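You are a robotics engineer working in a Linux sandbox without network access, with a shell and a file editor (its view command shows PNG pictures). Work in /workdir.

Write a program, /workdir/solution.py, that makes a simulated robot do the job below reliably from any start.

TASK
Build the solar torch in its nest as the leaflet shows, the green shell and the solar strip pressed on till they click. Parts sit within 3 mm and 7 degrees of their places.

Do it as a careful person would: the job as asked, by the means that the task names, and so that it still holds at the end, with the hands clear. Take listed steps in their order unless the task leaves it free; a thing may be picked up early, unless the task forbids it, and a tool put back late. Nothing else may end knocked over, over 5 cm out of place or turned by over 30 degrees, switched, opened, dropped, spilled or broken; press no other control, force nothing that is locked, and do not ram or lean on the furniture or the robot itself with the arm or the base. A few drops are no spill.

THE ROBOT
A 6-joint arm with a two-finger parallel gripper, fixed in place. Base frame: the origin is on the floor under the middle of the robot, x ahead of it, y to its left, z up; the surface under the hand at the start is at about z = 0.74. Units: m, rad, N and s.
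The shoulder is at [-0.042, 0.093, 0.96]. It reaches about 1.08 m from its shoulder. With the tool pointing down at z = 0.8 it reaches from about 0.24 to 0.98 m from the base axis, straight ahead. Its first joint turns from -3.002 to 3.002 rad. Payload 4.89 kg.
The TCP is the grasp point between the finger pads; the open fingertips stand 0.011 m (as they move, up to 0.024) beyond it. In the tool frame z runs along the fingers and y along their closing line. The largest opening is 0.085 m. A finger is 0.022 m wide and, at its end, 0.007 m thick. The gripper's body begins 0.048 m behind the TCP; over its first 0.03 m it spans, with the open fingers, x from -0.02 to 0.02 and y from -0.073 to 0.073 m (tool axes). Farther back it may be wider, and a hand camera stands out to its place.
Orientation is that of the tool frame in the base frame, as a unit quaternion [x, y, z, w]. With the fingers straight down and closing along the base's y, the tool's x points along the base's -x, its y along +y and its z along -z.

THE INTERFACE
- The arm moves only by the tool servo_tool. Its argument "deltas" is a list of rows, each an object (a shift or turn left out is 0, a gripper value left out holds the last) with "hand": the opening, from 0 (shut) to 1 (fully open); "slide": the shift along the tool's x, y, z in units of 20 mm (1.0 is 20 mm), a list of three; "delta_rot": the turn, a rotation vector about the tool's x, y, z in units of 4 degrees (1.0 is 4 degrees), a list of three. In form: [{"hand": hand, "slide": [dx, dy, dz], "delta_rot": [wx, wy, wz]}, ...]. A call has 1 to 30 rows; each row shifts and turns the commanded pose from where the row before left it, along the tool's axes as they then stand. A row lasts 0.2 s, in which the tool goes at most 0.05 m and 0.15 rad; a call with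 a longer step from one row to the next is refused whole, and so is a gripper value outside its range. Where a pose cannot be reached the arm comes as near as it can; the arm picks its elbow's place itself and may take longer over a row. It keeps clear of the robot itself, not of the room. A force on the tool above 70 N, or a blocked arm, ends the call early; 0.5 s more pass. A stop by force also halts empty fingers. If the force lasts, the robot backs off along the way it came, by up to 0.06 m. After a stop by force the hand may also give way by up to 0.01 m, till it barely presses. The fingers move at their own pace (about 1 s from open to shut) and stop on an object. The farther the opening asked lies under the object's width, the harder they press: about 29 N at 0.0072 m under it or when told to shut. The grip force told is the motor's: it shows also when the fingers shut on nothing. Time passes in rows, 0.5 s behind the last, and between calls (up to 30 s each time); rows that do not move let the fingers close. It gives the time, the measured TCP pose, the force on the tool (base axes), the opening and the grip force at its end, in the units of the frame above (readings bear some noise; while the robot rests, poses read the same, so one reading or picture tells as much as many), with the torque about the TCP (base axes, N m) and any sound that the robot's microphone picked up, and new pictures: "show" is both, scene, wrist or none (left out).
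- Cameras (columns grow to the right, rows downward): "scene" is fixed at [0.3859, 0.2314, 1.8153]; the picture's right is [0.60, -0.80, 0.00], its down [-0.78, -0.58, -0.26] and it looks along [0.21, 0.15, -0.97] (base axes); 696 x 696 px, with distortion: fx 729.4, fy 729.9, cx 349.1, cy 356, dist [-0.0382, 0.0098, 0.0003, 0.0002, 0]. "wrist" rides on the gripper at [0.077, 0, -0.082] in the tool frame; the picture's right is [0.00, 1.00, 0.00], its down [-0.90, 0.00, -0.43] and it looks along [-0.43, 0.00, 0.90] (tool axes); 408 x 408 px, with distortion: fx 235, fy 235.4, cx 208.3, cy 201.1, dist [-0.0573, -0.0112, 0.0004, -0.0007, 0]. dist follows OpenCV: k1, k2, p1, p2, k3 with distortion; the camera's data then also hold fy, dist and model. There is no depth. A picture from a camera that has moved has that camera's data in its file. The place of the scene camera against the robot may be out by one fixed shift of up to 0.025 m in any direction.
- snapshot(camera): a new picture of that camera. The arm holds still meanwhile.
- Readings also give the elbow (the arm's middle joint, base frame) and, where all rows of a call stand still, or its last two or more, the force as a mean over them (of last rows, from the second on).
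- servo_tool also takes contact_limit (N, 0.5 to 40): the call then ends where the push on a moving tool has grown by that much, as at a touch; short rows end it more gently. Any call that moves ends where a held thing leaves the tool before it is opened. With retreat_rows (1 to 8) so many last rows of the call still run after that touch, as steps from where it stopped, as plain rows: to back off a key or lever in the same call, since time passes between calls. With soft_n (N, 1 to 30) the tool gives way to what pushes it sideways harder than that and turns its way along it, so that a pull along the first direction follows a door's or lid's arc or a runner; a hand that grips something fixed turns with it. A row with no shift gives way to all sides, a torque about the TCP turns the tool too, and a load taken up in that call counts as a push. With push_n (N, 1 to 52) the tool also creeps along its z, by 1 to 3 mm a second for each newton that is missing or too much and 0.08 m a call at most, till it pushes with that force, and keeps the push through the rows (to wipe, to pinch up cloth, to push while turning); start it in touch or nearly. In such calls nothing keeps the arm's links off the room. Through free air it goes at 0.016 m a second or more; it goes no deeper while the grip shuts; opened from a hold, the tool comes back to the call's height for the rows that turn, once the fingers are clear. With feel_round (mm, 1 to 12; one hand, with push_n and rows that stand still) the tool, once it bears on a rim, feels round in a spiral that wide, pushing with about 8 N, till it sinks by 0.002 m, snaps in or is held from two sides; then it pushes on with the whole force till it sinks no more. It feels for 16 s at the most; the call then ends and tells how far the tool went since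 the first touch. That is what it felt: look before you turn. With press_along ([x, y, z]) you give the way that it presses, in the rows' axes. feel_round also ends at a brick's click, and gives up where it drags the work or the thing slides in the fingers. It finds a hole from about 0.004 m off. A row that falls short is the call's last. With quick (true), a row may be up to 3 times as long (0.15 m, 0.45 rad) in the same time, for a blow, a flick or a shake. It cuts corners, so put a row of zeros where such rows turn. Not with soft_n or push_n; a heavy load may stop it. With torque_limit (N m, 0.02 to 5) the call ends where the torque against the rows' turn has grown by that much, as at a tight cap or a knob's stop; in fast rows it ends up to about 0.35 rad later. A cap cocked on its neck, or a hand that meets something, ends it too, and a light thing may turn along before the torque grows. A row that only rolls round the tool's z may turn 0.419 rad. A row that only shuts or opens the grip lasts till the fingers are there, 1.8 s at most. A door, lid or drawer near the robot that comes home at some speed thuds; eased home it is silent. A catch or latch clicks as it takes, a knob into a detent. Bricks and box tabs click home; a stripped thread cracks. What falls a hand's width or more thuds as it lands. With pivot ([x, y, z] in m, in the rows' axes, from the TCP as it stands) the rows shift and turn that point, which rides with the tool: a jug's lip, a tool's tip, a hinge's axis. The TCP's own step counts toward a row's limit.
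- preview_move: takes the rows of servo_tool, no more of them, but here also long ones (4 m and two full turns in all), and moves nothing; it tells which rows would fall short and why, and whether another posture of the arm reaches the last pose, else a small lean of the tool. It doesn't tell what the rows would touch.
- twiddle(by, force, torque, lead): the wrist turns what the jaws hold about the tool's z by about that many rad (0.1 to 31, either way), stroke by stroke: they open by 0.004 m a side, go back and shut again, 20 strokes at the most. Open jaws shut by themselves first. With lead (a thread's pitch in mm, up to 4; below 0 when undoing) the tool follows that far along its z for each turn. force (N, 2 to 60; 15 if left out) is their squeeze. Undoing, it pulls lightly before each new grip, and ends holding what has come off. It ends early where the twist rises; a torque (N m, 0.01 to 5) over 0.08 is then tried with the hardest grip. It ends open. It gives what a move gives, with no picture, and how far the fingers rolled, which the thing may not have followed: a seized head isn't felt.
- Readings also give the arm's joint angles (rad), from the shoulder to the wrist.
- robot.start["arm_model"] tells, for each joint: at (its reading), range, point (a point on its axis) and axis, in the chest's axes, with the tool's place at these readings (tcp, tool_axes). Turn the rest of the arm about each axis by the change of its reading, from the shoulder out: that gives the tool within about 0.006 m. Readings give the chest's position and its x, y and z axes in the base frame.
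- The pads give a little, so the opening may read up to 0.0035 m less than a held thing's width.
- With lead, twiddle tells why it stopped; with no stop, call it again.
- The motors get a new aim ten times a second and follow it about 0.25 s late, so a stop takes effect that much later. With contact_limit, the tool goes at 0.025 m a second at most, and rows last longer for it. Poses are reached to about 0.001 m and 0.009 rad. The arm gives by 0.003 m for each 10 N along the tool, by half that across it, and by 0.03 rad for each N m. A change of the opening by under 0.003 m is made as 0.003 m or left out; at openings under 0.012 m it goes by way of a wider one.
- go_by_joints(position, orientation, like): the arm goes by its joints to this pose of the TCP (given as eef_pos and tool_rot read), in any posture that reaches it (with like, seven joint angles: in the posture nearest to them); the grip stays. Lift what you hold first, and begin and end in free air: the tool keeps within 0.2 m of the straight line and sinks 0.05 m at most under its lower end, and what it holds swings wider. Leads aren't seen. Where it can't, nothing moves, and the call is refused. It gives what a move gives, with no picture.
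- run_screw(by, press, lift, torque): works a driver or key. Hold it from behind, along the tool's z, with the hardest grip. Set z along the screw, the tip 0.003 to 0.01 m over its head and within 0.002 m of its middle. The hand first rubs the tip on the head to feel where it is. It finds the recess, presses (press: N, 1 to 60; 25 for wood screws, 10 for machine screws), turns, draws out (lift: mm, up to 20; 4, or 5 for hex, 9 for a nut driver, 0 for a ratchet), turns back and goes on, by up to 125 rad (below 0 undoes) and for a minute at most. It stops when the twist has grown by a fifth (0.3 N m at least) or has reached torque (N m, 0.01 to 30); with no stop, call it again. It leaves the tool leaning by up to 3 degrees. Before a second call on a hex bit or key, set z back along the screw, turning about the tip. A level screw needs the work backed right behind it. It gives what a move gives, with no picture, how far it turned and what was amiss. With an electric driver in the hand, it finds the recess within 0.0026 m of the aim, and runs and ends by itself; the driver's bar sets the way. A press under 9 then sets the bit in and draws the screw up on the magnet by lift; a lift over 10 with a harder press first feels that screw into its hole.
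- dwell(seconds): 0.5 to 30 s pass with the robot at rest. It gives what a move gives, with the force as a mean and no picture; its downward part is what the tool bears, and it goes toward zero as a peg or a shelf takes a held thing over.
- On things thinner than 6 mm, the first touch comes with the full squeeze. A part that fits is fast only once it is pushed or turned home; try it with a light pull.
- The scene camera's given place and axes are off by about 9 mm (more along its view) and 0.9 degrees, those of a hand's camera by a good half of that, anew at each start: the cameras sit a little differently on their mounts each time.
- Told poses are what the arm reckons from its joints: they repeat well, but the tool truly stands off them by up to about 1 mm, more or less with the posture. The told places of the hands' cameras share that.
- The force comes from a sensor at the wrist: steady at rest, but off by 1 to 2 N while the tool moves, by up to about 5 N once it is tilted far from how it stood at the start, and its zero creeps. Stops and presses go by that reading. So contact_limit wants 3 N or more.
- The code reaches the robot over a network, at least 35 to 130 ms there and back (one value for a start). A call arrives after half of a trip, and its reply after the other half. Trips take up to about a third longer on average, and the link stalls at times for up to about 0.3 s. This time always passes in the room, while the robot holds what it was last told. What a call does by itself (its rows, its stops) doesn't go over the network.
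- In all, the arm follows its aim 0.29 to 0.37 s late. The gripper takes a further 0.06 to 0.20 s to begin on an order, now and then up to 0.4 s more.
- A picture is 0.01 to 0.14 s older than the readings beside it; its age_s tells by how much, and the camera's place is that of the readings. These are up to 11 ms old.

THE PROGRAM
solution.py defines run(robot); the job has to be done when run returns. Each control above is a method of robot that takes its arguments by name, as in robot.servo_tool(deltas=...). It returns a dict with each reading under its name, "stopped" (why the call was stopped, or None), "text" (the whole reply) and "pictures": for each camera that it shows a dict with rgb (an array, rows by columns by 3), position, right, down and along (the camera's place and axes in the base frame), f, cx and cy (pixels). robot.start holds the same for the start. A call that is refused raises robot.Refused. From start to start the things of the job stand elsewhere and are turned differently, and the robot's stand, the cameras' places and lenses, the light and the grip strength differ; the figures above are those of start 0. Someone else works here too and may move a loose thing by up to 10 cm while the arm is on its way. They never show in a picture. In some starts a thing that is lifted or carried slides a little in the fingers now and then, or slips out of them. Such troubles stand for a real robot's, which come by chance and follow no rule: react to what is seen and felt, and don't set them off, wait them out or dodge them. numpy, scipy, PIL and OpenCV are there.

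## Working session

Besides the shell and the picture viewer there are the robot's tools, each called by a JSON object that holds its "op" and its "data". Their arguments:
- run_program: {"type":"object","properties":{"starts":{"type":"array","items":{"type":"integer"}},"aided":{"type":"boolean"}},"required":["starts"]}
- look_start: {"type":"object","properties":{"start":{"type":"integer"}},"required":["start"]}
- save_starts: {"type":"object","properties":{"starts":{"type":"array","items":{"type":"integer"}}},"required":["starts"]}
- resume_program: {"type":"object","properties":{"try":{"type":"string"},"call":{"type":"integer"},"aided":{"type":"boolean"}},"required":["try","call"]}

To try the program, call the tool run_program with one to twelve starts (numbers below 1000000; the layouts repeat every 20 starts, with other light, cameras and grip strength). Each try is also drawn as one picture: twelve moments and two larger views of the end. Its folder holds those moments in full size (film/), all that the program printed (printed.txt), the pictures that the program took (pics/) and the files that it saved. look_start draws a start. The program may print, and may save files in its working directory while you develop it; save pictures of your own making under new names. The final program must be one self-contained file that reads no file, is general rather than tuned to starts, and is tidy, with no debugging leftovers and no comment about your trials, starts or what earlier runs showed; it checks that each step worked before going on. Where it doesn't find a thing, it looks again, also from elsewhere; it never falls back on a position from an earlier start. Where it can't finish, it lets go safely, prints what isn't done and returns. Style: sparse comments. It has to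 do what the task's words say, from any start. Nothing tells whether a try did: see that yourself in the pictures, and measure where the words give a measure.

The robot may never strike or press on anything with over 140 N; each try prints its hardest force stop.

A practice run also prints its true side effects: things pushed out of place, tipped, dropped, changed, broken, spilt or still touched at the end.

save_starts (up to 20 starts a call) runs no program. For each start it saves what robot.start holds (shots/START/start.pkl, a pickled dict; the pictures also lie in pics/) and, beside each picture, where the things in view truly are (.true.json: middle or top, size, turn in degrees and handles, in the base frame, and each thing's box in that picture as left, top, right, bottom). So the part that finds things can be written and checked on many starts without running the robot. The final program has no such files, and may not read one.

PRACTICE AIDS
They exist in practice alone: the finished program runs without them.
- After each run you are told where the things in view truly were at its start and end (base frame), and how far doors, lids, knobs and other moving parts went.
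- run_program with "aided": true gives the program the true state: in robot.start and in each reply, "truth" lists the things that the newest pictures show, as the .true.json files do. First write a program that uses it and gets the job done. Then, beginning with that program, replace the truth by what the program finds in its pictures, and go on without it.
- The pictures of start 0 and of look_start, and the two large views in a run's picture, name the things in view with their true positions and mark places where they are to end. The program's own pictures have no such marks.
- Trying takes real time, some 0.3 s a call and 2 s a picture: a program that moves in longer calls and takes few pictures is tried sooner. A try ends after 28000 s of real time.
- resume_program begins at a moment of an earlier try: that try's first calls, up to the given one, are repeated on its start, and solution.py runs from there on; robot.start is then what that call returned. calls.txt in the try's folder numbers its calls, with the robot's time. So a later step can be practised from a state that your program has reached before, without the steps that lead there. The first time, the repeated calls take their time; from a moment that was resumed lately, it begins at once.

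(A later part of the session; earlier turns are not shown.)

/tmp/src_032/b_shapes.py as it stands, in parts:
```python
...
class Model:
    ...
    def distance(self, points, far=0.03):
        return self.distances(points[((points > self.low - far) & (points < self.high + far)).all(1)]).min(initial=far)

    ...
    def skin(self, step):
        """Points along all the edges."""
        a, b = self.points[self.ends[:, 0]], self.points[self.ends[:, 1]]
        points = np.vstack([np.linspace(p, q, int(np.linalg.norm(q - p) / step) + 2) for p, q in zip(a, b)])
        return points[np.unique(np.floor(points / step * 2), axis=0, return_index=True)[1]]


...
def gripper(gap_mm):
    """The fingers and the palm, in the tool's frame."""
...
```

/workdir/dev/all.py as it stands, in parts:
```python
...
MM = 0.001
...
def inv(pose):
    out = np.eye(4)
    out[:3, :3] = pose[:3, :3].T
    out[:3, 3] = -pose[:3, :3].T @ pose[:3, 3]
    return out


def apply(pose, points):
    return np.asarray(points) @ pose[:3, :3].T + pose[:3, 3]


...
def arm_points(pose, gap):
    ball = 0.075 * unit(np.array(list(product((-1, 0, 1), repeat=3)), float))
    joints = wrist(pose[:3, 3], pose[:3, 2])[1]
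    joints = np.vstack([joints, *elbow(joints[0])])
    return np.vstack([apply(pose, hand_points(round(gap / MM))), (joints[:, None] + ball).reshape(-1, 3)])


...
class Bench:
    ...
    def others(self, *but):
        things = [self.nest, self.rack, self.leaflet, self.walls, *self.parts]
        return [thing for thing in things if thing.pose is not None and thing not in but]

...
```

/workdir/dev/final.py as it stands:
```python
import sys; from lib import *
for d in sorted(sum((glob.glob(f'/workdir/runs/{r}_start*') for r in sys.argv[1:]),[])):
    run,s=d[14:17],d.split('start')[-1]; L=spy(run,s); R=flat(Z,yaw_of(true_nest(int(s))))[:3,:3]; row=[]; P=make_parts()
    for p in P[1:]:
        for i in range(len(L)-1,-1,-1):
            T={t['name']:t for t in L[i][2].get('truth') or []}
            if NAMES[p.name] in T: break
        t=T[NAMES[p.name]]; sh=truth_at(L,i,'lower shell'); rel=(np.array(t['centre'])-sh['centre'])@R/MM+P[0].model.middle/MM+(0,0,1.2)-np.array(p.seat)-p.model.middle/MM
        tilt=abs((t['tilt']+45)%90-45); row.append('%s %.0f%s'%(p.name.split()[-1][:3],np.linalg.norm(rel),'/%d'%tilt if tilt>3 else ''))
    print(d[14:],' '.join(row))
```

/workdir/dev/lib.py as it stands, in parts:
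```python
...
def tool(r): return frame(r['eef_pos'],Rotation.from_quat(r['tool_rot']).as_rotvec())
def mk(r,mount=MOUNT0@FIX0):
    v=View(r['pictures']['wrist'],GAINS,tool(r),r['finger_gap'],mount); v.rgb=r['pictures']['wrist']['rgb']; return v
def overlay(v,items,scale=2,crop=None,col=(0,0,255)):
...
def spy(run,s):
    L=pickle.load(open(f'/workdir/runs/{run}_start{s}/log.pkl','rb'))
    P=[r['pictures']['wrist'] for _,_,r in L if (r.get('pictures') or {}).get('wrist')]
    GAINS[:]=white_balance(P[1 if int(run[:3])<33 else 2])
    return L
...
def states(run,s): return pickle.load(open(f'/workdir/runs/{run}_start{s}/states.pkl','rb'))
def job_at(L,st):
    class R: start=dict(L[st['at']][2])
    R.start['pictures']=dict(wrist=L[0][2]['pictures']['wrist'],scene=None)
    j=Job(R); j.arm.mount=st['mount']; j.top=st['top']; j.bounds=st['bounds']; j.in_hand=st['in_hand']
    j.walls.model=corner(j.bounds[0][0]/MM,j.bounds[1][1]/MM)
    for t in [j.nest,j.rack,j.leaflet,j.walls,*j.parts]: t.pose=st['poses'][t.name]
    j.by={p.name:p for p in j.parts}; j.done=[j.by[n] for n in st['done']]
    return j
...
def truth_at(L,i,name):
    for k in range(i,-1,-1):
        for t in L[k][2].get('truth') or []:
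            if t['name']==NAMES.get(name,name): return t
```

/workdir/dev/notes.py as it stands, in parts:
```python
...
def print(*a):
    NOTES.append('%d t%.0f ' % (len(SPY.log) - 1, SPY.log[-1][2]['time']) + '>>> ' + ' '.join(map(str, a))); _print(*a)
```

```bash
cd /workdir/dev; cat see.py; cat t_true.py; export OMP_NUM_THREADS=1 OPENBLAS_NUM_THREADS=1; python see.py 50 032/135/137 032/135/139 032/135/179 032/135/222 032/135/224
```

```text
import sys; from lib import *
def true_pose(p,t):
    return t
ims=[]
for spec in sys.argv[2:]:
    run,s,at=spec.split('/'); L=spy(run,s); st=[x for x in states(run,s) if x['at']==int(at)][-1]; j=job_at(L,st); p=j.by[st['part']]
    t=truth_at(L,st['at'],p.name); print(spec,p.name,np.round(apply(inv(j.nest.pose),t['centre'])/MM),t['yaw']-yaw_of(j.nest.pose)/DEG,t['tilt'], 'believed', None if p.pose is None else np.round(apply(inv(j.nest.pose),p.middle)/MM))
    for v in pics(L,st): ims.append(cv2.resize(overlay(v,[],3,(np.array(t['centre']),int(sys.argv[1]))),(390,390)))
while len(ims)%4: ims.append(ims[0]*0)
cv2.imwrite('/tmp/see.png',np.vstack([np.hstack(ims[i:i+4]) for i in range(0,len(ims),4)]))
import sys,lib; from lib import *
from t_loc import err
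def true_poses(p,t):
    c=frame(p.model.middle); out=[]
    if p.symmetry==ROUND:
        for s in (1,-1):
            for yaw in range(0,360,10): out.append(frame(t['centre'],yaw*DEG*Z)@frame(turn=s*(90-t['tilt'])*DEG*Y)@inv(c))
        return out
    for az in range(0,360,15):
        R=frame(turn=t['tilt']*DEG*np.array([np.cos(az*DEG),np.sin(az*DEG),0]))
        for y in (range(0,360,30) if abs(t['tilt']-90)<20 else [0]):
            P=R@frame(turn=y*DEG*Z); out.append(frame(t['centre'],(t['yaw']*DEG-yaw_of(P))*Z)@P@inv(c))
    return out
if __name__=='__main__':
  ims=[]
  for spec in sys.argv[1:]:
    run,s,at=spec.split('/'); L=spy(run,s); st=[x for x in states(run,s) if x['at']==int(at)][-1]; j=job_at(L,st); p=j.by[st['part']]; vs=pics(L,st); j.lean=3
    j.take_in(p,vs); t=truth_at(L,st['at'],p.name); others=j.others(p)
    f=sorted((fit(p.model,vs,P,others,(1,1,1),(4,4,4),(3,2,1.5))[::-1] for P in true_poses(p,t)),key=lambda a:-a[0])[:4]
    m,P=best(polish(p,vs,P,others) for _,P in f); sh=cover(p,vs,P,others); q=m-.2*sh
    print(spec,p.name,'merit %.2f q %.2f share %.2f'%(m,q,sh),err(L,st,p,P),'possible',possible(p,P,others,j.top),'propped',propped(p,P,others),'colour %.2f'%match_colours(p,vs,[P],.003,others,11)[0][1])
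    for v in vs: ims.append(cv2.resize(overlay(v,[(p.model,P)],3,(np.array(t['centre']),50)),(390,390)))
  while len(ims)%4: ims.append(ims[0]*0)
  cv2.imwrite('/tmp/see.png',np.vstack([np.hstack(ims[i:i+4]) for i in range(0,len(ims),4)]))
032/135/137 switch [-37.  27.  19.] -16.98034484177451 180 believed [32. -1. 11.]
032/135/139 switch [-37.  27.  19.] -16.98034484177451 180 believed [-17.  50.  11.]
032/135/179 switch [-37.  27.  19.] -16.98034484177451 180 believed [32. -1. 11.]
032/135/222 switch [-37.  27.  19.] -16.98034484177451 180 believed [32. -1. 11.]
032/135/224 switch [-37.  27.  19.] -16.98034484177451 180 believed [-17.  50.  11.]
```

View /tmp/see.png

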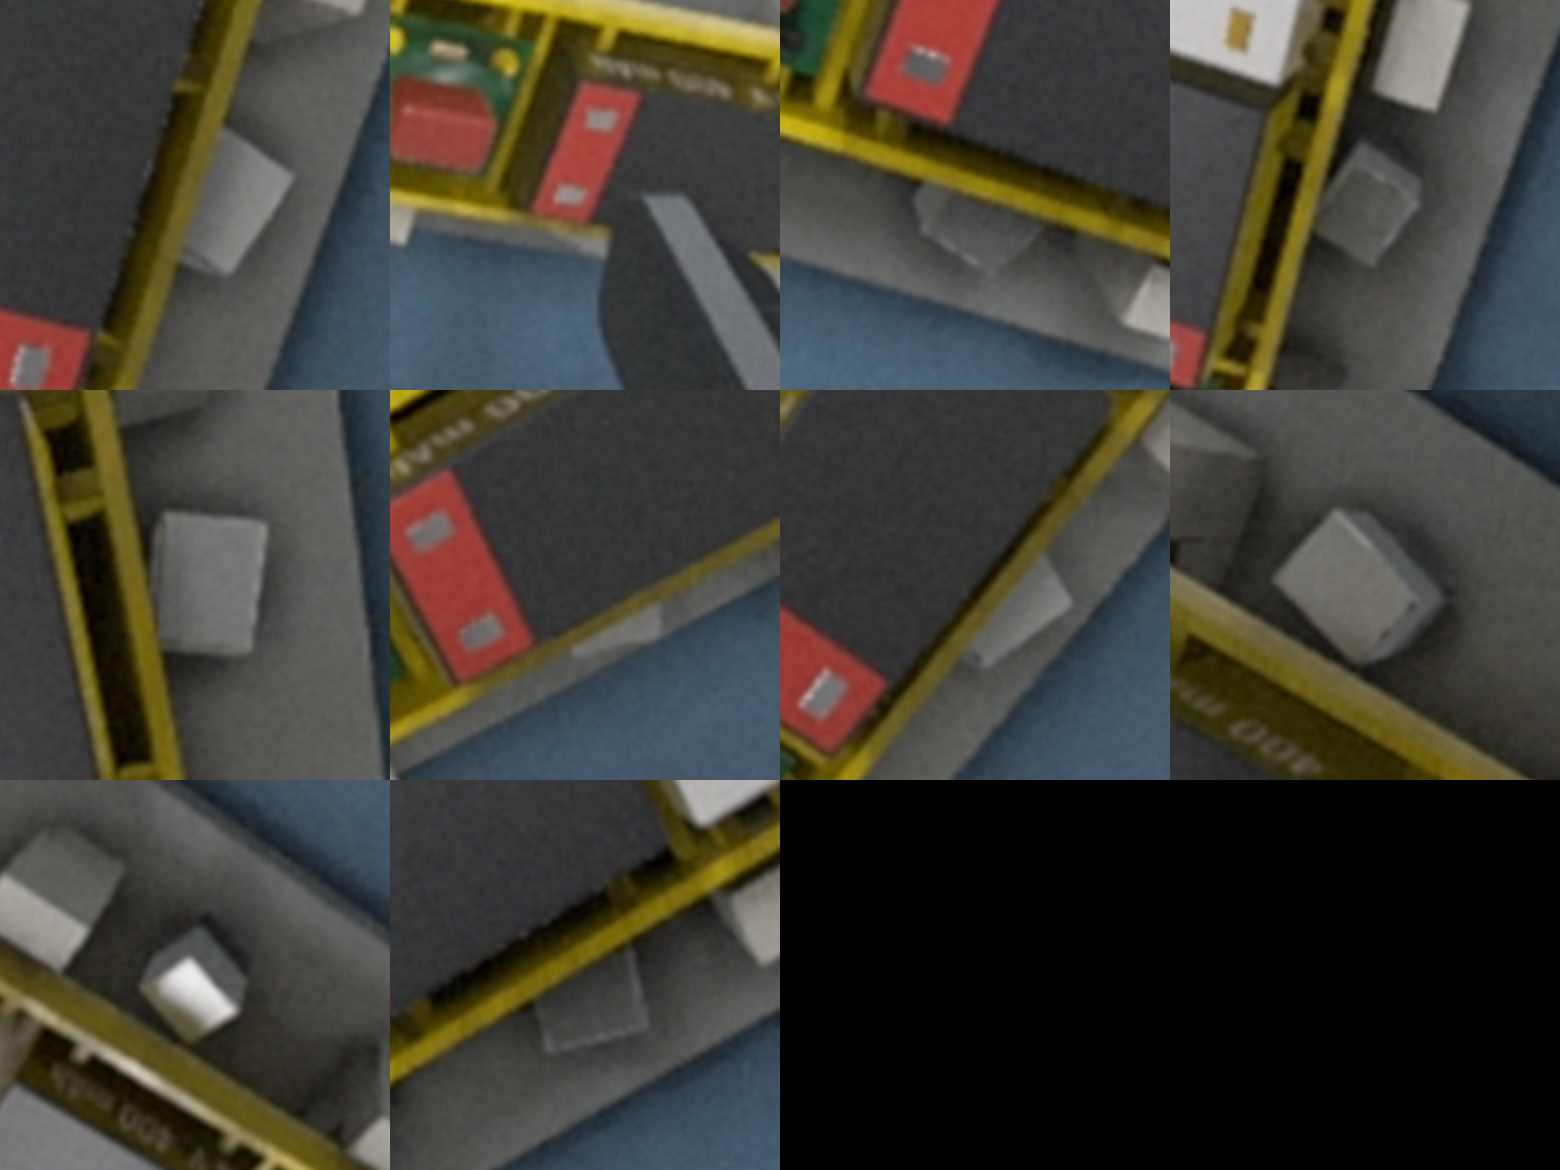

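{"op": "run_program", "data": {"starts": [134,135,136,137,138,139,140,141,142,143,144,145], "aided": true}}

```text
start 134: the program ran to its end; ended at 578 s after 200 calls; force stops 0; side effects: none; picture: runs/033_start134/film.png
truly, at the start (base frame, m): lower shell middle [0.085, 0.465, 0.75], turned 12.0 degrees; charging pin block middle [0.477, 0.651, 0.751], turned 140.0 degrees; torch battery middle [0.582, 0.819, 0.751], turned -113.0 degrees; circuit board middle [0.675, 0.618, 0.747], turned -14.0 degrees; switch block middle [0.254, 0.663, 0.75], turned 177.0 degrees; lamp cup middle [0.503, 0.548, 0.771], turned -90.0 degrees; round lens middle [0.44, 0.548, 0.771], turned 0.0 degrees; upper shell middle [-0.044, 0.603, 0.754], turned -27.0 degrees; solar strip middle [0.6, 0.548, 0.76], turned 0.0 degrees
truly, at the end (base frame, m): lower shell middle [0.261, 0.587, 0.767], turned 0.0 degrees; round lens middle [0.339, 0.587, 0.779], turned 28.0 degrees; upper shell middle [0.261, 0.586, 0.794], turned 0.0 degrees; solar strip middle [0.249, 0.586, 0.798], turned 0.0 degrees; leaflet middle [0.271, 0.854, 0.873], turned 4.0 degrees
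solar strip: the fingers did not close on it
The torch is built.

start 135: the program ran to its end; ended at 695 s after 223 calls; force stops 0; side effects: none; picture: runs/033_start135/film.png
truly, at the start (base frame, m): lower shell middle [0.503, -0.023, 0.75], turned -104.0 degrees; charging pin block middle [0.718, -0.652, 0.751], turned -144.0 degrees; torch battery middle [0.615, -0.701, 0.751], turned -6.0 degrees; circuit board middle [0.451, -0.457, 0.747], turned 14.0 degrees; switch block middle [0.711, -0.223, 0.75], turned -4.0 degrees; lamp cup middle [0.548, -0.553, 0.771], turned 180.0 degrees; round lens middle [0.548, -0.49, 0.771], turned -90.0 degrees; upper shell middle [0.617, 0.026, 0.754], turned -78.0 degrees; solar strip middle [0.548, -0.647, 0.76], turned -95.0 degrees; leaflet middle [0.872, -0.239, 0.873], turned -88.0 degrees
truly, at the end (base frame, m): upper shell middle [0.586, -0.311, 0.794], turned -90.0 degrees; solar strip middle [0.586, -0.299, 0.798], turned -90.0 degrees; leaflet middle [0.872, -0.239, 0.873], turned -88.0 degrees
green shell: stopped in row 8: the held thing left the tool; the commanded pose is now the measured one
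The torch is built.

start 136: the program ran to its end; ended at 524 s after 181 calls; force stops 0; side effects: none; picture: runs/033_start136/film.png
truly, at the start (base frame, m): lower shell middle [0.421, 0.292, 0.75], turned -48.0 degrees; charging pin block middle [0.777, -0.119, 0.751], turned -155.0 degrees; torch battery middle [0.61, 0.117, 0.751], turned -116.0 degrees; circuit board middle [0.715, 0.003, 0.747], turned 18.0 degrees; switch block middle [0.542, 0.338, 0.75], turned 147.0 degrees; lamp cup middle [0.814, 0.032, 0.771], turned -135.0 degrees; round lens middle [0.769, 0.076, 0.771], turned -45.0 degrees; upper shell middle [0.44, 0.489, 0.754], turned 144.0 degrees; solar strip middle [0.88, -0.041, 0.76], turned -43.0 degrees
truly, at the end (base frame, m): lower shell middle [0.67, 0.232, 0.767], turned -45.0 degrees; upper shell middle [0.671, 0.233, 0.794], turned -45.0 degrees; solar strip middle [0.663, 0.241, 0.798], turned -45.0 degrees; leaflet middle [0.897, 0.321, 0.873], turned -28.0 degrees
The torch is built.

start 137: the program ran to its end; ended at 529 s after 174 calls; force stops 0; side effects: none; picture: runs/033_start137/film.png
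truly, at the start (base frame, m): lower shell middle [0.412, 0.371, 0.75], turned -51.0 degrees; charging pin block middle [0.723, 0.318, 0.751], turned 110.0 degrees; torch battery middle [0.465, 0.229, 0.751], turned -21.0 degrees; circuit board middle [0.868, 0.188, 0.747], turned 175.0 degrees; switch block middle [0.571, 0.445, 0.75], turned -72.0 degrees; lamp cup middle [0.743, 0.103, 0.771], turned -135.0 degrees; round lens middle [0.699, 0.147, 0.771], turned -45.0 degrees; upper shell middle [0.482, 0.506, 0.754], turned 63.0 degrees; solar strip middle [0.812, 0.034, 0.76], turned -45.0 degrees
truly, at the end (base frame, m): upper shell middle [0.599, 0.301, 0.794], turned -45.0 degrees; solar strip middle [0.591, 0.309, 0.798], turned -45.0 degrees; leaflet middle [0.812, 0.49, 0.873], turned -46.0 degrees
circuit board: it has been moved
The torch is built.

start 138: the program ran to its end; ended at 519 s after 170 calls; force stops 0; side effects: none; picture: runs/033_start138/film.png
truly, at the start (base frame, m): lower shell middle [0.13, 0.457, 0.75], turned -4.0 degrees; charging pin block middle [0.529, 0.387, 0.751], turned 129.0 degrees; torch battery middle [0.275, 0.452, 0.751], turned 35.0 degrees; circuit board middle [0.547, 0.612, 0.747], turned 141.0 degrees; switch block middle [0.132, 0.563, 0.75], turned -30.0 degrees; lamp cup middle [0.553, 0.548, 0.771], turned -90.0 degrees; round lens middle [0.49, 0.548, 0.771], turned 0.0 degrees; upper shell middle [-0.006, 0.63, 0.754], turned -76.0 degrees; solar strip middle [0.65, 0.548, 0.76], turned 0.0 degrees; leaflet middle [0.413, 0.765, 0.873], turned -1.0 degrees
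truly, at the end (base frame, m): lower shell middle [0.31, 0.589, 0.767], turned 0.0 degrees; round lens middle [0.388, 0.588, 0.779], turned 57.0 degrees; upper shell middle [0.31, 0.587, 0.794], turned -1.0 degrees; solar strip middle [0.299, 0.587, 0.798], turned 0.0 degrees; leaflet middle [0.413, 0.765, 0.873], turned -1.0 degrees
The torch is built.

start 139: the program ran to its end; ended at 928 s after 243 calls; force stops 0; side effects: none; picture: runs/033_start139/film.png
truly, at the start (base frame, m): lower shell middle [0.668, 0.078, 0.75], turned -112.0 degrees; charging pin block middle [0.737, -0.194, 0.751], turned -119.0 degrees; torch battery middle [0.729, -0.361, 0.751], turned 2.0 degrees; circuit board middle [0.51, -0.274, 0.747], turned -100.0 degrees; switch block middle [0.518, -0.065, 0.75], turned -90.0 degrees; lamp cup middle [0.548, -0.453, 0.771], turned 180.0 degrees; round lens middle [0.548, -0.39, 0.771], turned -90.0 degrees; upper shell middle [0.419, -0.218, 0.754], turned 108.0 degrees; solar strip middle [0.547, -0.556, 0.76], turned -89.0 degrees
truly, at the end (base frame, m): upper shell middle [0.587, -0.211, 0.794], turned -90.0 degrees; solar strip middle [0.587, -0.199, 0.798], turned -90.0 degrees; leaflet middle [0.877, -0.21, 0.873], turned -90.0 degrees
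lower shell: stopped in row 12: the held thing left the tool; the commanded pose is now the measured one
switch: something is in the fingers' way
switch: something is in the fingers' way
switch: something is in the fingers' way
switch: something is in the fingers' way
The torch is built.

start 140: the program ran to its end; ended at 616 s after 184 calls; force stops 0; side effects: none; picture: runs/033_start140/film.png
truly, at the start (base frame, m): lower shell middle [0.568, 0.514, 0.75], turned -34.0 degrees; charging pin block middle [0.792, 0.212, 0.751], turned 149.0 degrees; torch battery middle [0.726, 0.336, 0.751], turned 118.0 degrees; circuit board middle [0.721, 0.454, 0.747], turned 61.0 degrees; switch block middle [0.661, 0.409, 0.75], turned -132.0 degrees; lamp cup middle [0.743, 0.173, 0.771], turned -135.0 degrees; round lens middle [0.699, 0.218, 0.771], turned -45.0 degrees; upper shell middle [0.506, 0.736, 0.754], turned 87.0 degrees; solar strip middle [0.818, 0.103, 0.76], turned -45.0 degrees
truly, at the end (base frame, m): lower shell middle [0.6, 0.374, 0.767], turned -45.0 degrees; upper shell middle [0.599, 0.373, 0.794], turned -45.0 degrees; solar strip middle [0.591, 0.381, 0.798], turned -45.0 degrees; leaflet middle [0.867, 0.519, 0.873], turned -44.0 degrees
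switch: it has been moved
switch: stopped in row 5: the held thing left the tool; the commanded pose is now the measured one
The torch is built.

start 141: the program ran to its end; ended at 628 s after 201 calls; force stops 0; side effects: none; picture: runs/033_start141/film.png
truly, at the start (base frame, m): lower shell middle [0.534, 0.526, 0.75], turned -58.0 degrees; charging pin block middle [0.756, 0.413, 0.751], turned -110.0 degrees; torch battery middle [0.724, 0.119, 0.751], turned 115.0 degrees; circuit board middle [0.827, 0.283, 0.747], turned -18.0 degrees; switch block middle [0.603, 0.304, 0.75], turned 65.0 degrees; lamp cup middle [0.814, 0.173, 0.771], turned -135.0 degrees; round lens middle [0.769, 0.218, 0.771], turned -45.0 degrees; upper shell middle [0.485, 0.351, 0.754], turned -63.0 degrees; solar strip middle [0.882, 0.105, 0.76], turned -45.0 degrees
truly, at the end (base frame, m): upper shell middle [0.671, 0.374, 0.794], turned -45.0 degrees; solar strip middle [0.663, 0.382, 0.798], turned -46.0 degrees; leaflet middle [0.871, 0.576, 0.873], turned -44.0 degrees
lens: stopped in row 7: the held thing left the tool; the commanded pose is now the measured one
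The torch is built.

start 142: the program ran to its end; ended at 532 s after 179 calls; force stops 0; side effects: none; picture: runs/033_start142/film.png
truly, at the start (base frame, m): lower shell middle [0.792, 0.124, 0.75], turned -97.0 degrees; charging pin block middle [0.981, -0.454, 0.751], turned 26.0 degrees; torch battery middle [0.591, -0.171, 0.751], turned 116.0 degrees; circuit board middle [0.691, -0.362, 0.747], turned 46.0 degrees; switch block middle [0.595, 0.229, 0.75], turned -175.0 degrees; lamp cup middle [0.748, -0.353, 0.771], turned 180.0 degrees; round lens middle [0.748, -0.29, 0.771], turned -90.0 degrees; upper shell middle [0.905, 0.048, 0.754], turned -100.0 degrees; solar strip middle [0.748, -0.45, 0.76], turned -90.0 degrees
truly, at the end (base frame, m): lower shell middle [0.787, -0.11, 0.767], turned -90.0 degrees; upper shell middle [0.788, -0.11, 0.794], turned -90.0 degrees; solar strip middle [0.788, -0.099, 0.798], turned -91.0 degrees; leaflet middle [1.07, -0.119, 0.873], turned -88.0 degrees
The torch is built.

start 143: the program ran to its end; ended at 476 s after 166 calls; force stops 0; side effects: none; picture: runs/033_start143/film.png
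truly, at the start (base frame, m): lower shell middle [0.474, 0.016, 0.75], turned -110.0 degrees; charging pin block middle [0.462, -0.249, 0.751], turned -111.0 degrees; torch battery middle [0.688, -0.457, 0.751], turned 161.0 degrees; circuit board middle [0.51, -0.269, 0.747], turned -7.0 degrees; switch block middle [0.747, 0.033, 0.75], turned -23.0 degrees; lamp cup middle [0.548, -0.503, 0.771], turned 180.0 degrees; round lens middle [0.548, -0.44, 0.771], turned -90.0 degrees; upper shell middle [0.637, 0.004, 0.754], turned -59.0 degrees; solar strip middle [0.549, -0.595, 0.76], turned -83.0 degrees
truly, at the end (base frame, m): lower shell middle [0.589, -0.26, 0.767], turned -90.0 degrees; upper shell middle [0.588, -0.26, 0.794], turned -89.0 degrees; solar strip middle [0.588, -0.249, 0.798], turned -90.0 degrees; leaflet middle [0.87, -0.275, 0.873], turned -86.0 degrees
The torch is built.

start 144: the program ran to its end; ended at 650 s after 206 calls; force stops 0; side effects: none; picture: runs/033_start144/film.png
truly, at the start (base frame, m): lower shell middle [0.419, 0.311, 0.75], turned -70.0 degrees; charging pin block middle [0.837, 0.241, 0.751], turned 138.0 degrees; torch battery middle [0.719, 0.372, 0.751], turned 109.0 degrees; circuit board middle [0.861, 0.166, 0.747], turned 73.0 degrees; switch block middle [0.603, 0.218, 0.75], turned -23.0 degrees; lamp cup middle [0.849, 0.067, 0.771], turned -135.0 degrees; round lens middle [0.805, 0.112, 0.771], turned -45.0 degrees; upper shell middle [0.541, 0.531, 0.754], turned -61.0 degrees; solar strip middle [0.918, -0.001, 0.76], turned -45.0 degrees
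truly, at the end (base frame, m): lower shell middle [0.706, 0.267, 0.767], turned -45.0 degrees; upper shell middle [0.707, 0.268, 0.794], turned -45.0 degrees; solar strip middle [0.699, 0.276, 0.798], turned -45.0 degrees; leaflet middle [0.974, 0.385, 0.873], turned -42.0 degrees
solar strip: stopped in row 5: the held thing left the tool; the commanded pose is now the measured one
solar strip: stopped in row 10: the held thing left the tool; the commanded pose is now the measured one
The torch is built.

start 145: the program ran to its end; ended at 577 s after 178 calls; force stops 0; side effects: none; picture: runs/033_start145/film.png
truly, at the start (base frame, m): lower shell middle [0.329, 0.386, 0.75], turned -40.0 degrees; charging pin block middle [0.616, 0.17, 0.751], turned 100.0 degrees; torch battery middle [0.813, 0.196, 0.751], turned 46.0 degrees; circuit board middle [0.685, -0.041, 0.747], turned -136.0 degrees; switch block middle [0.452, 0.379, 0.75], turned 103.0 degrees; lamp cup middle [0.743, 0.103, 0.771], turned -135.0 degrees; round lens middle [0.699, 0.147, 0.771], turned -45.0 degrees; upper shell middle [0.493, 0.519, 0.754], turned -67.0 degrees; solar strip middle [0.811, 0.038, 0.76], turned -40.0 degrees; leaflet middle [0.851, 0.413, 0.873], turned -52.0 degrees
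truly, at the end (base frame, m): lower shell middle [0.6, 0.303, 0.767], turned -45.0 degrees; upper shell middle [0.601, 0.304, 0.794], turned -45.0 degrees; solar strip middle [0.593, 0.312, 0.798], turned -45.0 degrees; leaflet middle [0.851, 0.413, 0.873], turned -52.0 degrees
The torch is built.
```

```bash
cd /workdir/dev; python final.py 033; grep -n -E "switch" ../runs/033_start139/notes.txt | cut -c1-190; grep -n -E "strip" ../runs/033_start134/notes.txt | cut -c1-190; grep -n -E "strip" ../runs/033_start144/notes.txt | cut -c1-190
```

```text
033_start134 blo 1 bat 1 boa 1 swi 1 cup 1 len 1 she 1 str 2
033_start135 blo 1 bat 1 boa 1 swi 1 cup 0 len 2 she 1 str 2
033_start136 blo 1 bat 1 boa 2 swi 1 cup 1 len 1 she 1 str 2
033_start137 blo 1 bat 1 boa 1 swi 1 cup 1 len 1 she 1 str 2
033_start138 blo 1 bat 1 boa 1 swi 1 cup 1 len 1 she 2 str 3
033_start139 blo 1 bat 1 boa 1 swi 1 cup 2 len 1 she 2 str 3
033_start140 blo 1 bat 1 boa 1 swi 1 cup 1 len 1 she 1 str 2
033_start141 blo 1 bat 1 boa 2 swi 1 cup 2 len 1 she 1 str 2
033_start142 blo 1 bat 1 boa 1 swi 1 cup 0 len 1 she 1 str 2
033_start143 blo 1 bat 1 boa 1 swi 1 cup 0 len 1 she 1 str 2
033_start144 blo 1 bat 1 boa 1 swi 1 cup 1 len 1 she 1 str 2
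033_start145 blo 1 bat 1 boa 2 swi 2 cup 1 len 1 she 1 str 2
11:13 t53 find switch [0.98] err [1.14 0.31 -0.47] yaw 179 tilt 0/0
86:105 t438 locate switch [0.706 0.503 0.473]
87:105 t438 truth switch err [-0.39 0.14 -1.02] yaw 78 tilt 90/90
88:105 t438 off seat switch [-141.85 -86.49 -27.15] [17.31 87.99 -20.84]
89:105 t438 detour switch [0.298 0.641 -0.70] 0.012 [0.00 0.00 1.00]
90:107 t450 hover switch 0.519 0.621 [0.001 0.11 -0.36]
91:108 t453 >>> switch: something is in the fingers' way
92:112 t465 locate switch [0.72 0.497 0.337]
93:112 t465 truth switch err [-0.42 -0.01 -1.14] yaw 45 tilt 90/90
94:112 t465 off seat switch [-141.81 -86.57 -27.27] [17.92 87.76 -21.47]
95:112 t465 detour switch [0.307 0.637 -0.70] 0.012 [0.00 0.00 1.00]
96:115 t504 hover switch 0.548 0.61 [0.001 0.097 -0.25]
97:116 t507 >>> switch: something is in the fingers' way
98:120 t519 locate switch [0.671 0.465 0.354]
99:120 t519 truth switch err [-0.39 -0.23 -0.78] yaw 11 tilt 90/90
100:120 t519 off seat switch [-141.76 -86.59 -26.91] [17.90 87.73 -21.62]
101:120 t519 detour switch [0.307 0.637 -0.70] 0.012 [0.00 0.00 1.00]
102:123 t558 hover switch 0.479 0.628 [-0. -0.07 -0.01]
103:124 t561 >>> switch: something is in the fingers' way
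104:128 t574 locate switch [0.7 0.484 0.331]
105:128 t574 truth switch err [-0.35 -0.21 -0.98] yaw 14 tilt 90/90
106:128 t574 off seat switch [-141.81 -86.58 -27.11] [17.96 87.75 -21.67]
107:128 t574 detour switch [0.308 0.637 -0.70] 0.012 [0.00 0.00 1.00]
108:131 t613 hover switch 0.535 0.599 [0.001 -0.21 -0.50]
109:132 t616 >>> switch: something is in the fingers' way
110:136 t627 locate switch [0.707 0.494 0.367]
111:136 t627 truth switch err [-0.35 0.074 -0.7] yaw 35 tilt 90/90
112:136 t627 off seat switch [-141.83 -86.72 -26.82] [18.22 87.72 -21.83]
113:136 t627 detour switch [0.311 0.635 -0.70] 0.012 [0.00 0.00 1.00]
114:139 t667 hover switch 0.52 0.609 [0.001 -0.02 -0.24]
115:141 t671 gripped switch 12.00 [1.54 0.00 -1.73] 26.00
116:143 t677 in hand switch 0.471 0.497
118:143 t677 truth switch err [-0.90 0.391 -1.31] yaw 180 tilt 3/1
119:145 t680 down switch [0 0] -0.58 -2.50 [0.77 -0.01 0.028] True
120:150 t693 locate switch [0.782 0.551 0.733]
121:150 t693 truth switch err [0.091 -0.21 -0.18] yaw 179 tilt 0/0
122:150 t693 off seat switch [89.14 -228.46 -17.55] [-1.99 -1.46 -75.62]
123:152 t699 hover switch 0.627 0.745 [-0.01 -0.10 0.]
124:154 t702 gripped switch 12.00 [-0.05 0.00 0.075] 26.00
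125:156 t708 in hand switch 0.583 0.583
127:156 t708 truth switch err [-0.14 -0.08 -0.4] yaw 0 tilt 2/2
128:158 t710 down switch [0 0] 1.26 0.86 [0.217 0.097 -1.26] False
130:163 t723 locate switch [0.64 0.755 0.756]
131:163 t723 truth switch err [0.159 -0.01 0.119] yaw -0 tilt 3/3
132:163 t723 off seat switch [0.503 -0.36 0.00] [0.461 0.58 0.379]
166:197 t815 check switch 0.746
167:197 t815 off seat switch [0.039 -0.14 0.00] [0.392 1.55 0.15]
139:161 t488 locate solar strip [1.01]
140:161 t488 truth solar strip err [0.681 0.248 -0.45] yaw 0 tilt 0/0
141:161 t488 off seat solar strip [351.26 -38.33 -40.54] [2.86 -0.40 0.063]
142:163 t492 hover solar strip 0.84 0.91 [0.09 -0.16 -0.00]
143:165 t496 gripped solar strip 24.70 [-0.29 -0.00 0.795] 39.00
144:167 t501 in hand solar strip 0.80 0.80
146:167 t501 truth solar strip err [0.572 1.00 0.251] yaw -0 tilt 3/4
147:169 t504 down solar strip [0 0] 2.91 3.19 [-0.52 0.73 -2.96] False
149:174 t515 locate solar strip [0.95]
150:174 t515 truth solar strip err [0.751 0.17 0.90] yaw -0 tilt 3/1
151:174 t515 off seat solar strip [0.363 1.77 0.00] [0.002 0.312 -0.25]
157:184 t542 locate solar strip [0.92]
158:184 t542 truth solar strip err [-0.02 -0.18 1.48] yaw 0 tilt 3/5
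159:186 t547 hover solar strip 0.82 0.747 [-0.29 0.183 -0.01]
160:189 t553 >>> solar strip: the fingers did not close on it
162:193 t563 locate solar strip [0.92]
163:193 t563 truth solar strip err [0.574 1.06 0.055] yaw 0 tilt 3/3
164:193 t563 off seat solar strip [0.36 -2.10 0.00] [0.001 0.397 0.112]
129:148 t452 locate solar strip [1.02]
130:148 t452 truth solar strip err [0.231 -0.19 -0.18] yaw 0 tilt 0/0
131:148 t452 off seat solar strip [351.58 -38.47 -39.43] [2.90 0.234 -0.08]
132:150 t457 hover solar strip 0.88 0.86 [-0.68 0.173 -0.01]
133:152 t460 gripped solar strip 24.80 [-0.09 0.00 0.456] 39.00
134:154 t463 >>> solar strip: stopped in row 5: the held thing left the tool; the commanded pose is now the measured one
135:159 t475 locate solar strip []
136:159 t475 >>> not there solar strip
137:161 t511 locate solar strip [1.03]
138:161 t511 truth solar strip err [-0.44 -0.21 -0.13] yaw -0 tilt 0/0
139:161 t511 off seat solar strip [350.91 -38.49 -39.38] [2.90 0.214 -0.22]
140:163 t516 hover solar strip 0.88 0.88 [0.05 -0.03 -0.00]
141:165 t520 gripped solar strip 24.80 [-0.06 -0.00 0.412] 39.00
142:167 t523 >>> solar strip: stopped in row 10: the held thing left the tool; the commanded pose is now the measured one
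144:172 t535 locate solar strip [0.665 0.648 0.628 0.598]
145:172 t535 truth solar strip err [12.77 -0.66 -5.39] yaw -179 tilt 161/164
146:172 t535 off seat solar strip [155.37 -7.17 -49.59] [-158.33 42.48 -21.23]
147:172 t535 detour solar strip [0.07 0.545 -0.84] 0.025 [0.96 0.00 0.287]
148:174 t572 hover solar strip 0.612 0.307 [-0.05 0.36 -0.11]
149:176 t577 gripped solar strip 25.30 [0.436 0.00 -0.77] 39.00
150:179 t586 in hand solar strip 0.439 0.439
152:179 t586 truth solar strip err [-5.63 0.202 -10.69] yaw -1 tilt 73/71
153:181 t589 down solar strip [0 0] -2.92 -2.50 [2.82 -0.22 0.86] False
154:186 t604 locate solar strip [1.07 0.569 0.183]
155:186 t604 truth solar strip err [0.357 0.533 0.505] yaw -180 tilt 0/0
156:186 t604 off seat solar strip [40.29 -198.71 -66.78] [2.91 1.28 -44.89]
157:188 t612 hover solar strip 0.88 0.93 [0.196 0.149 0.009]
158:190 t616 gripped solar strip 24.80 [-0.01 0.00 0.351] 39.00
159:192 t620 in hand solar strip 0.83 0.83
161:192 t620 truth solar strip err [0.19 -0.35 0.142] yaw 0 tilt 3/3
162:194 t623 down solar strip [0 0] 0.469 0.571 [-0.66 0.279 -0.48] False
164:199 t634 locate solar strip [0.98]
165:199 t634 truth solar strip err [0.95 -0.14 0.001] yaw 1 tilt 3/3
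166:199 t634 off seat solar strip [0.564 -0.87 0.00] [0. 0.84 0.461]
```

```bash
cd /workdir/dev; cat > t139.py <<'E'
from lib import *
L=spy('033',139); S=states('033',139)
st=[s for s in S if s['at']==107][-1]; j=job_at(L,st); p=j.by['switch']
for i in (107,108,115,116,123,124,131,132,139,140,141):
    n,kw,r=L[i]; T=tool(r); pts=arm_points(T,r['finger_gap'])
    print(i,np.array(r['eef_pos'])*1e3,r['ft_force'],r['moment'],r['stopped'],len(kw.get('deltas',[])),'floor %.1f'%((pts[:,2].min()-j.top)/MM), [(t.name,round(t.model.distance(apply(inv(t.pose),pts))/MM,1)) for t in j.others() if t.model.distance(apply(inv(t.pose),pts))<.015], 'part %.1f'%(gripper(round(r['finger_gap']/MM)).distance(apply(inv(T)@p.pose,p.model.skin(2*MM)))/MM))
print(j.top, truth_at(L,107,'switch'))
cv2.imwrite('/tmp/see.png',np.hstack([overlay(mk(L[i][2],st['mount']),[(p.model,p.pose)],2) for i in (105,107)]))
E
python t139.py; sed -n '/^def tip/,$p' ../src/b_shapes.py
```

```text
107 [ 496.9 -112.6  796.6] [0.3, -1.9, -0.5] [0.18, 0.05, 0.11] None 17 floor 35.0 [] part 19.7
108 [ 496.9 -113.6  764.4] [0.4, -2.1, 1.8] [0.11, 0.12, 0.12] stopped in row 9: the force on the tool changed by as much as was asked; the commanded pose now lies on the row's line, as far along as the tool got 9 floor 2.8 [('nest', np.float64(13.7)), ('switch', np.float64(6.7))] part 6.7
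115 [ 496.5 -113.3  796.8] [0.9, -1.7, 0.8] [0.03, 0.17, 0.16] None 1 floor 35.3 [] part 20.2
116 [ 496.7 -113.6  764.5] [1.2, -2.2, 0.9] [0.21, 0.15, 0.2] stopped in row 9: the force on the tool changed by as much as was asked; the commanded pose now lies on the row's line, as far along as the tool got 9 floor 3.0 [('nest', np.float64(13.8)), ('switch', np.float64(6.6))] part 6.6
123 [ 496.9 -113.6  796.6] [0.8, -2.1, 0.2] [0.13, 0.13, 0.16] None 1 floor 35.1 [] part 19.9
124 [ 496.9 -113.4  764.6] [-0.3, -2.1, 0.9] [0.17, 0.0, 0.09] stopped in row 9: the force on the tool changed by as much as was asked; the commanded pose now lies on the row's line, as far along as the tool got 9 floor 3.1 [('nest', np.float64(13.7)), ('switch', np.float64(6.6))] part 6.6
131 [ 496.6 -112.8  796.7] [1.7, -1.9, 1.5] [0.0, 0.29, 0.24] None 1 floor 35.2 [] part 19.9
132 [ 496.7 -113.6  764.5] [0.9, -2.1, 1.7] [0.14, 0.17, 0.18] stopped in row 9: the force on the tool changed by as much as was asked; the commanded pose now lies on the row's line, as far along as the tool got 9 floor 3.0 [('nest', np.float64(14.2)), ('switch', np.float64(6.1))] part 6.0
139 [ 496.3 -113.3  797.4] [0.8, -1.6, 0.1] [0.1, 0.12, 0.15] None 2 floor 35.9 [] part 20.7
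140 [ 496.6 -113.4  764.5] [0.5, -1.5, 0.9] [0.14, 0.11, 0.12] stopped in row 9: the force on the tool changed by as much as was asked; the commanded pose now lies on the row's line, as far along as the tool got 9 floor 3.0 [('nest', np.float64(13.9)), ('switch', np.float64(6.7))] part 6.6
141 [ 496.4 -113.4  764.8] [-0.2, -1.4, 1.4] [0.12, 0.14, 0.15] None 1 floor 2.9 [('switch', np.float64(-0.1))] part -0.1
0.7389690474873857 {'name': 'switch block', 'centre': [0.503, -0.099, 0.747], 'size': [0.014, 0.012, 0.02], 'yaw': 65.0, 'tilt': 90, 'foot_top_z': [0.74, 0.754]}
def tip(gap):
    """How far the fingertips stand beyond the TCP."""
    return np.interp(gap / MM, [0, 9, 17, 30, 42, 51, 68.5, 85.3], [24.1, 24.5, 24.4, 23.5, 22.3, 20.9, 17, 11]) * MM


def pad(gap, side):
    end, inner = tip(gap) / MM, gap / MM / 2
    outline = [(s * x, end - z) for s in (1, -1) for x, z in ((8, 0), (11, 3), (11, 37.5))]
    return prism(1, outline, side * inner, side * (inner + 6.65))


def finger_pads(gap):
    end, inner = tip(gap) / MM, gap / MM / 2
    solids, lines = [], []
    for s in (1, -1):
        solids += [(pad(gap, s), DARK, PLAIN), (box(-13, 13, s * (inner + 6.7), s * 75, -60, end - 6), DARK, BLANK)]
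        lines.append(([(11, s * (inner + 1.5), end - z) for z in (3, 37.5)], X))
    return Model(solids, lines)


@lru_cache(None)
def gripper(gap_mm):
    """The fingers and the palm, in the tool's frame."""
    end, inner = tip(gap_mm * MM) / MM, gap_mm / 2
    solids = [box(-20, 20, -73, 73, -78, -48), box(-36, 36, -36, 36, -78, -66)]
    for s in (1, -1):
        back = [(8, 3, 7, end - 5), (10, 3, 12, end - 13), (12, 3, 15, end - 38)]
        link = [(15, inner + 4, inner + 21, end - 35), (20, 0.45 * inner + 2, 64 + 0.2 * inner, -50)]
        solids += [pad(gap_mm * MM, s),
                   [p for x, a, b, z in back for p in box(-x, x, s * (inner + a), s * (inner + b), z, z)],
                   [p for x, a, b, z in link for p in box(-x, x, s * a, s * b, z, z)]]
    return Model([(points, DARK, PLAIN) for points in solids])


@lru_cache(None)
def hand_points(gap_mm):
    """Points on the gripper, its camera and the wrist."""
    bulk = [box(30, 97, -24, 24, -120, -68), box(-62, 40, -40, 40, -160, -95), box(-55, 55, -55, 55, -300, -160)]
    pads = Model([(pad(gap_mm * MM, s), DARK, PLAIN) for s in (1, -1)])
    return np.vstack([pads.skin(3 * MM), gripper(gap_mm).skin(9 * MM), Model([(p, DARK, PLAIN) for p in bulk]).skin(0.025)])
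```

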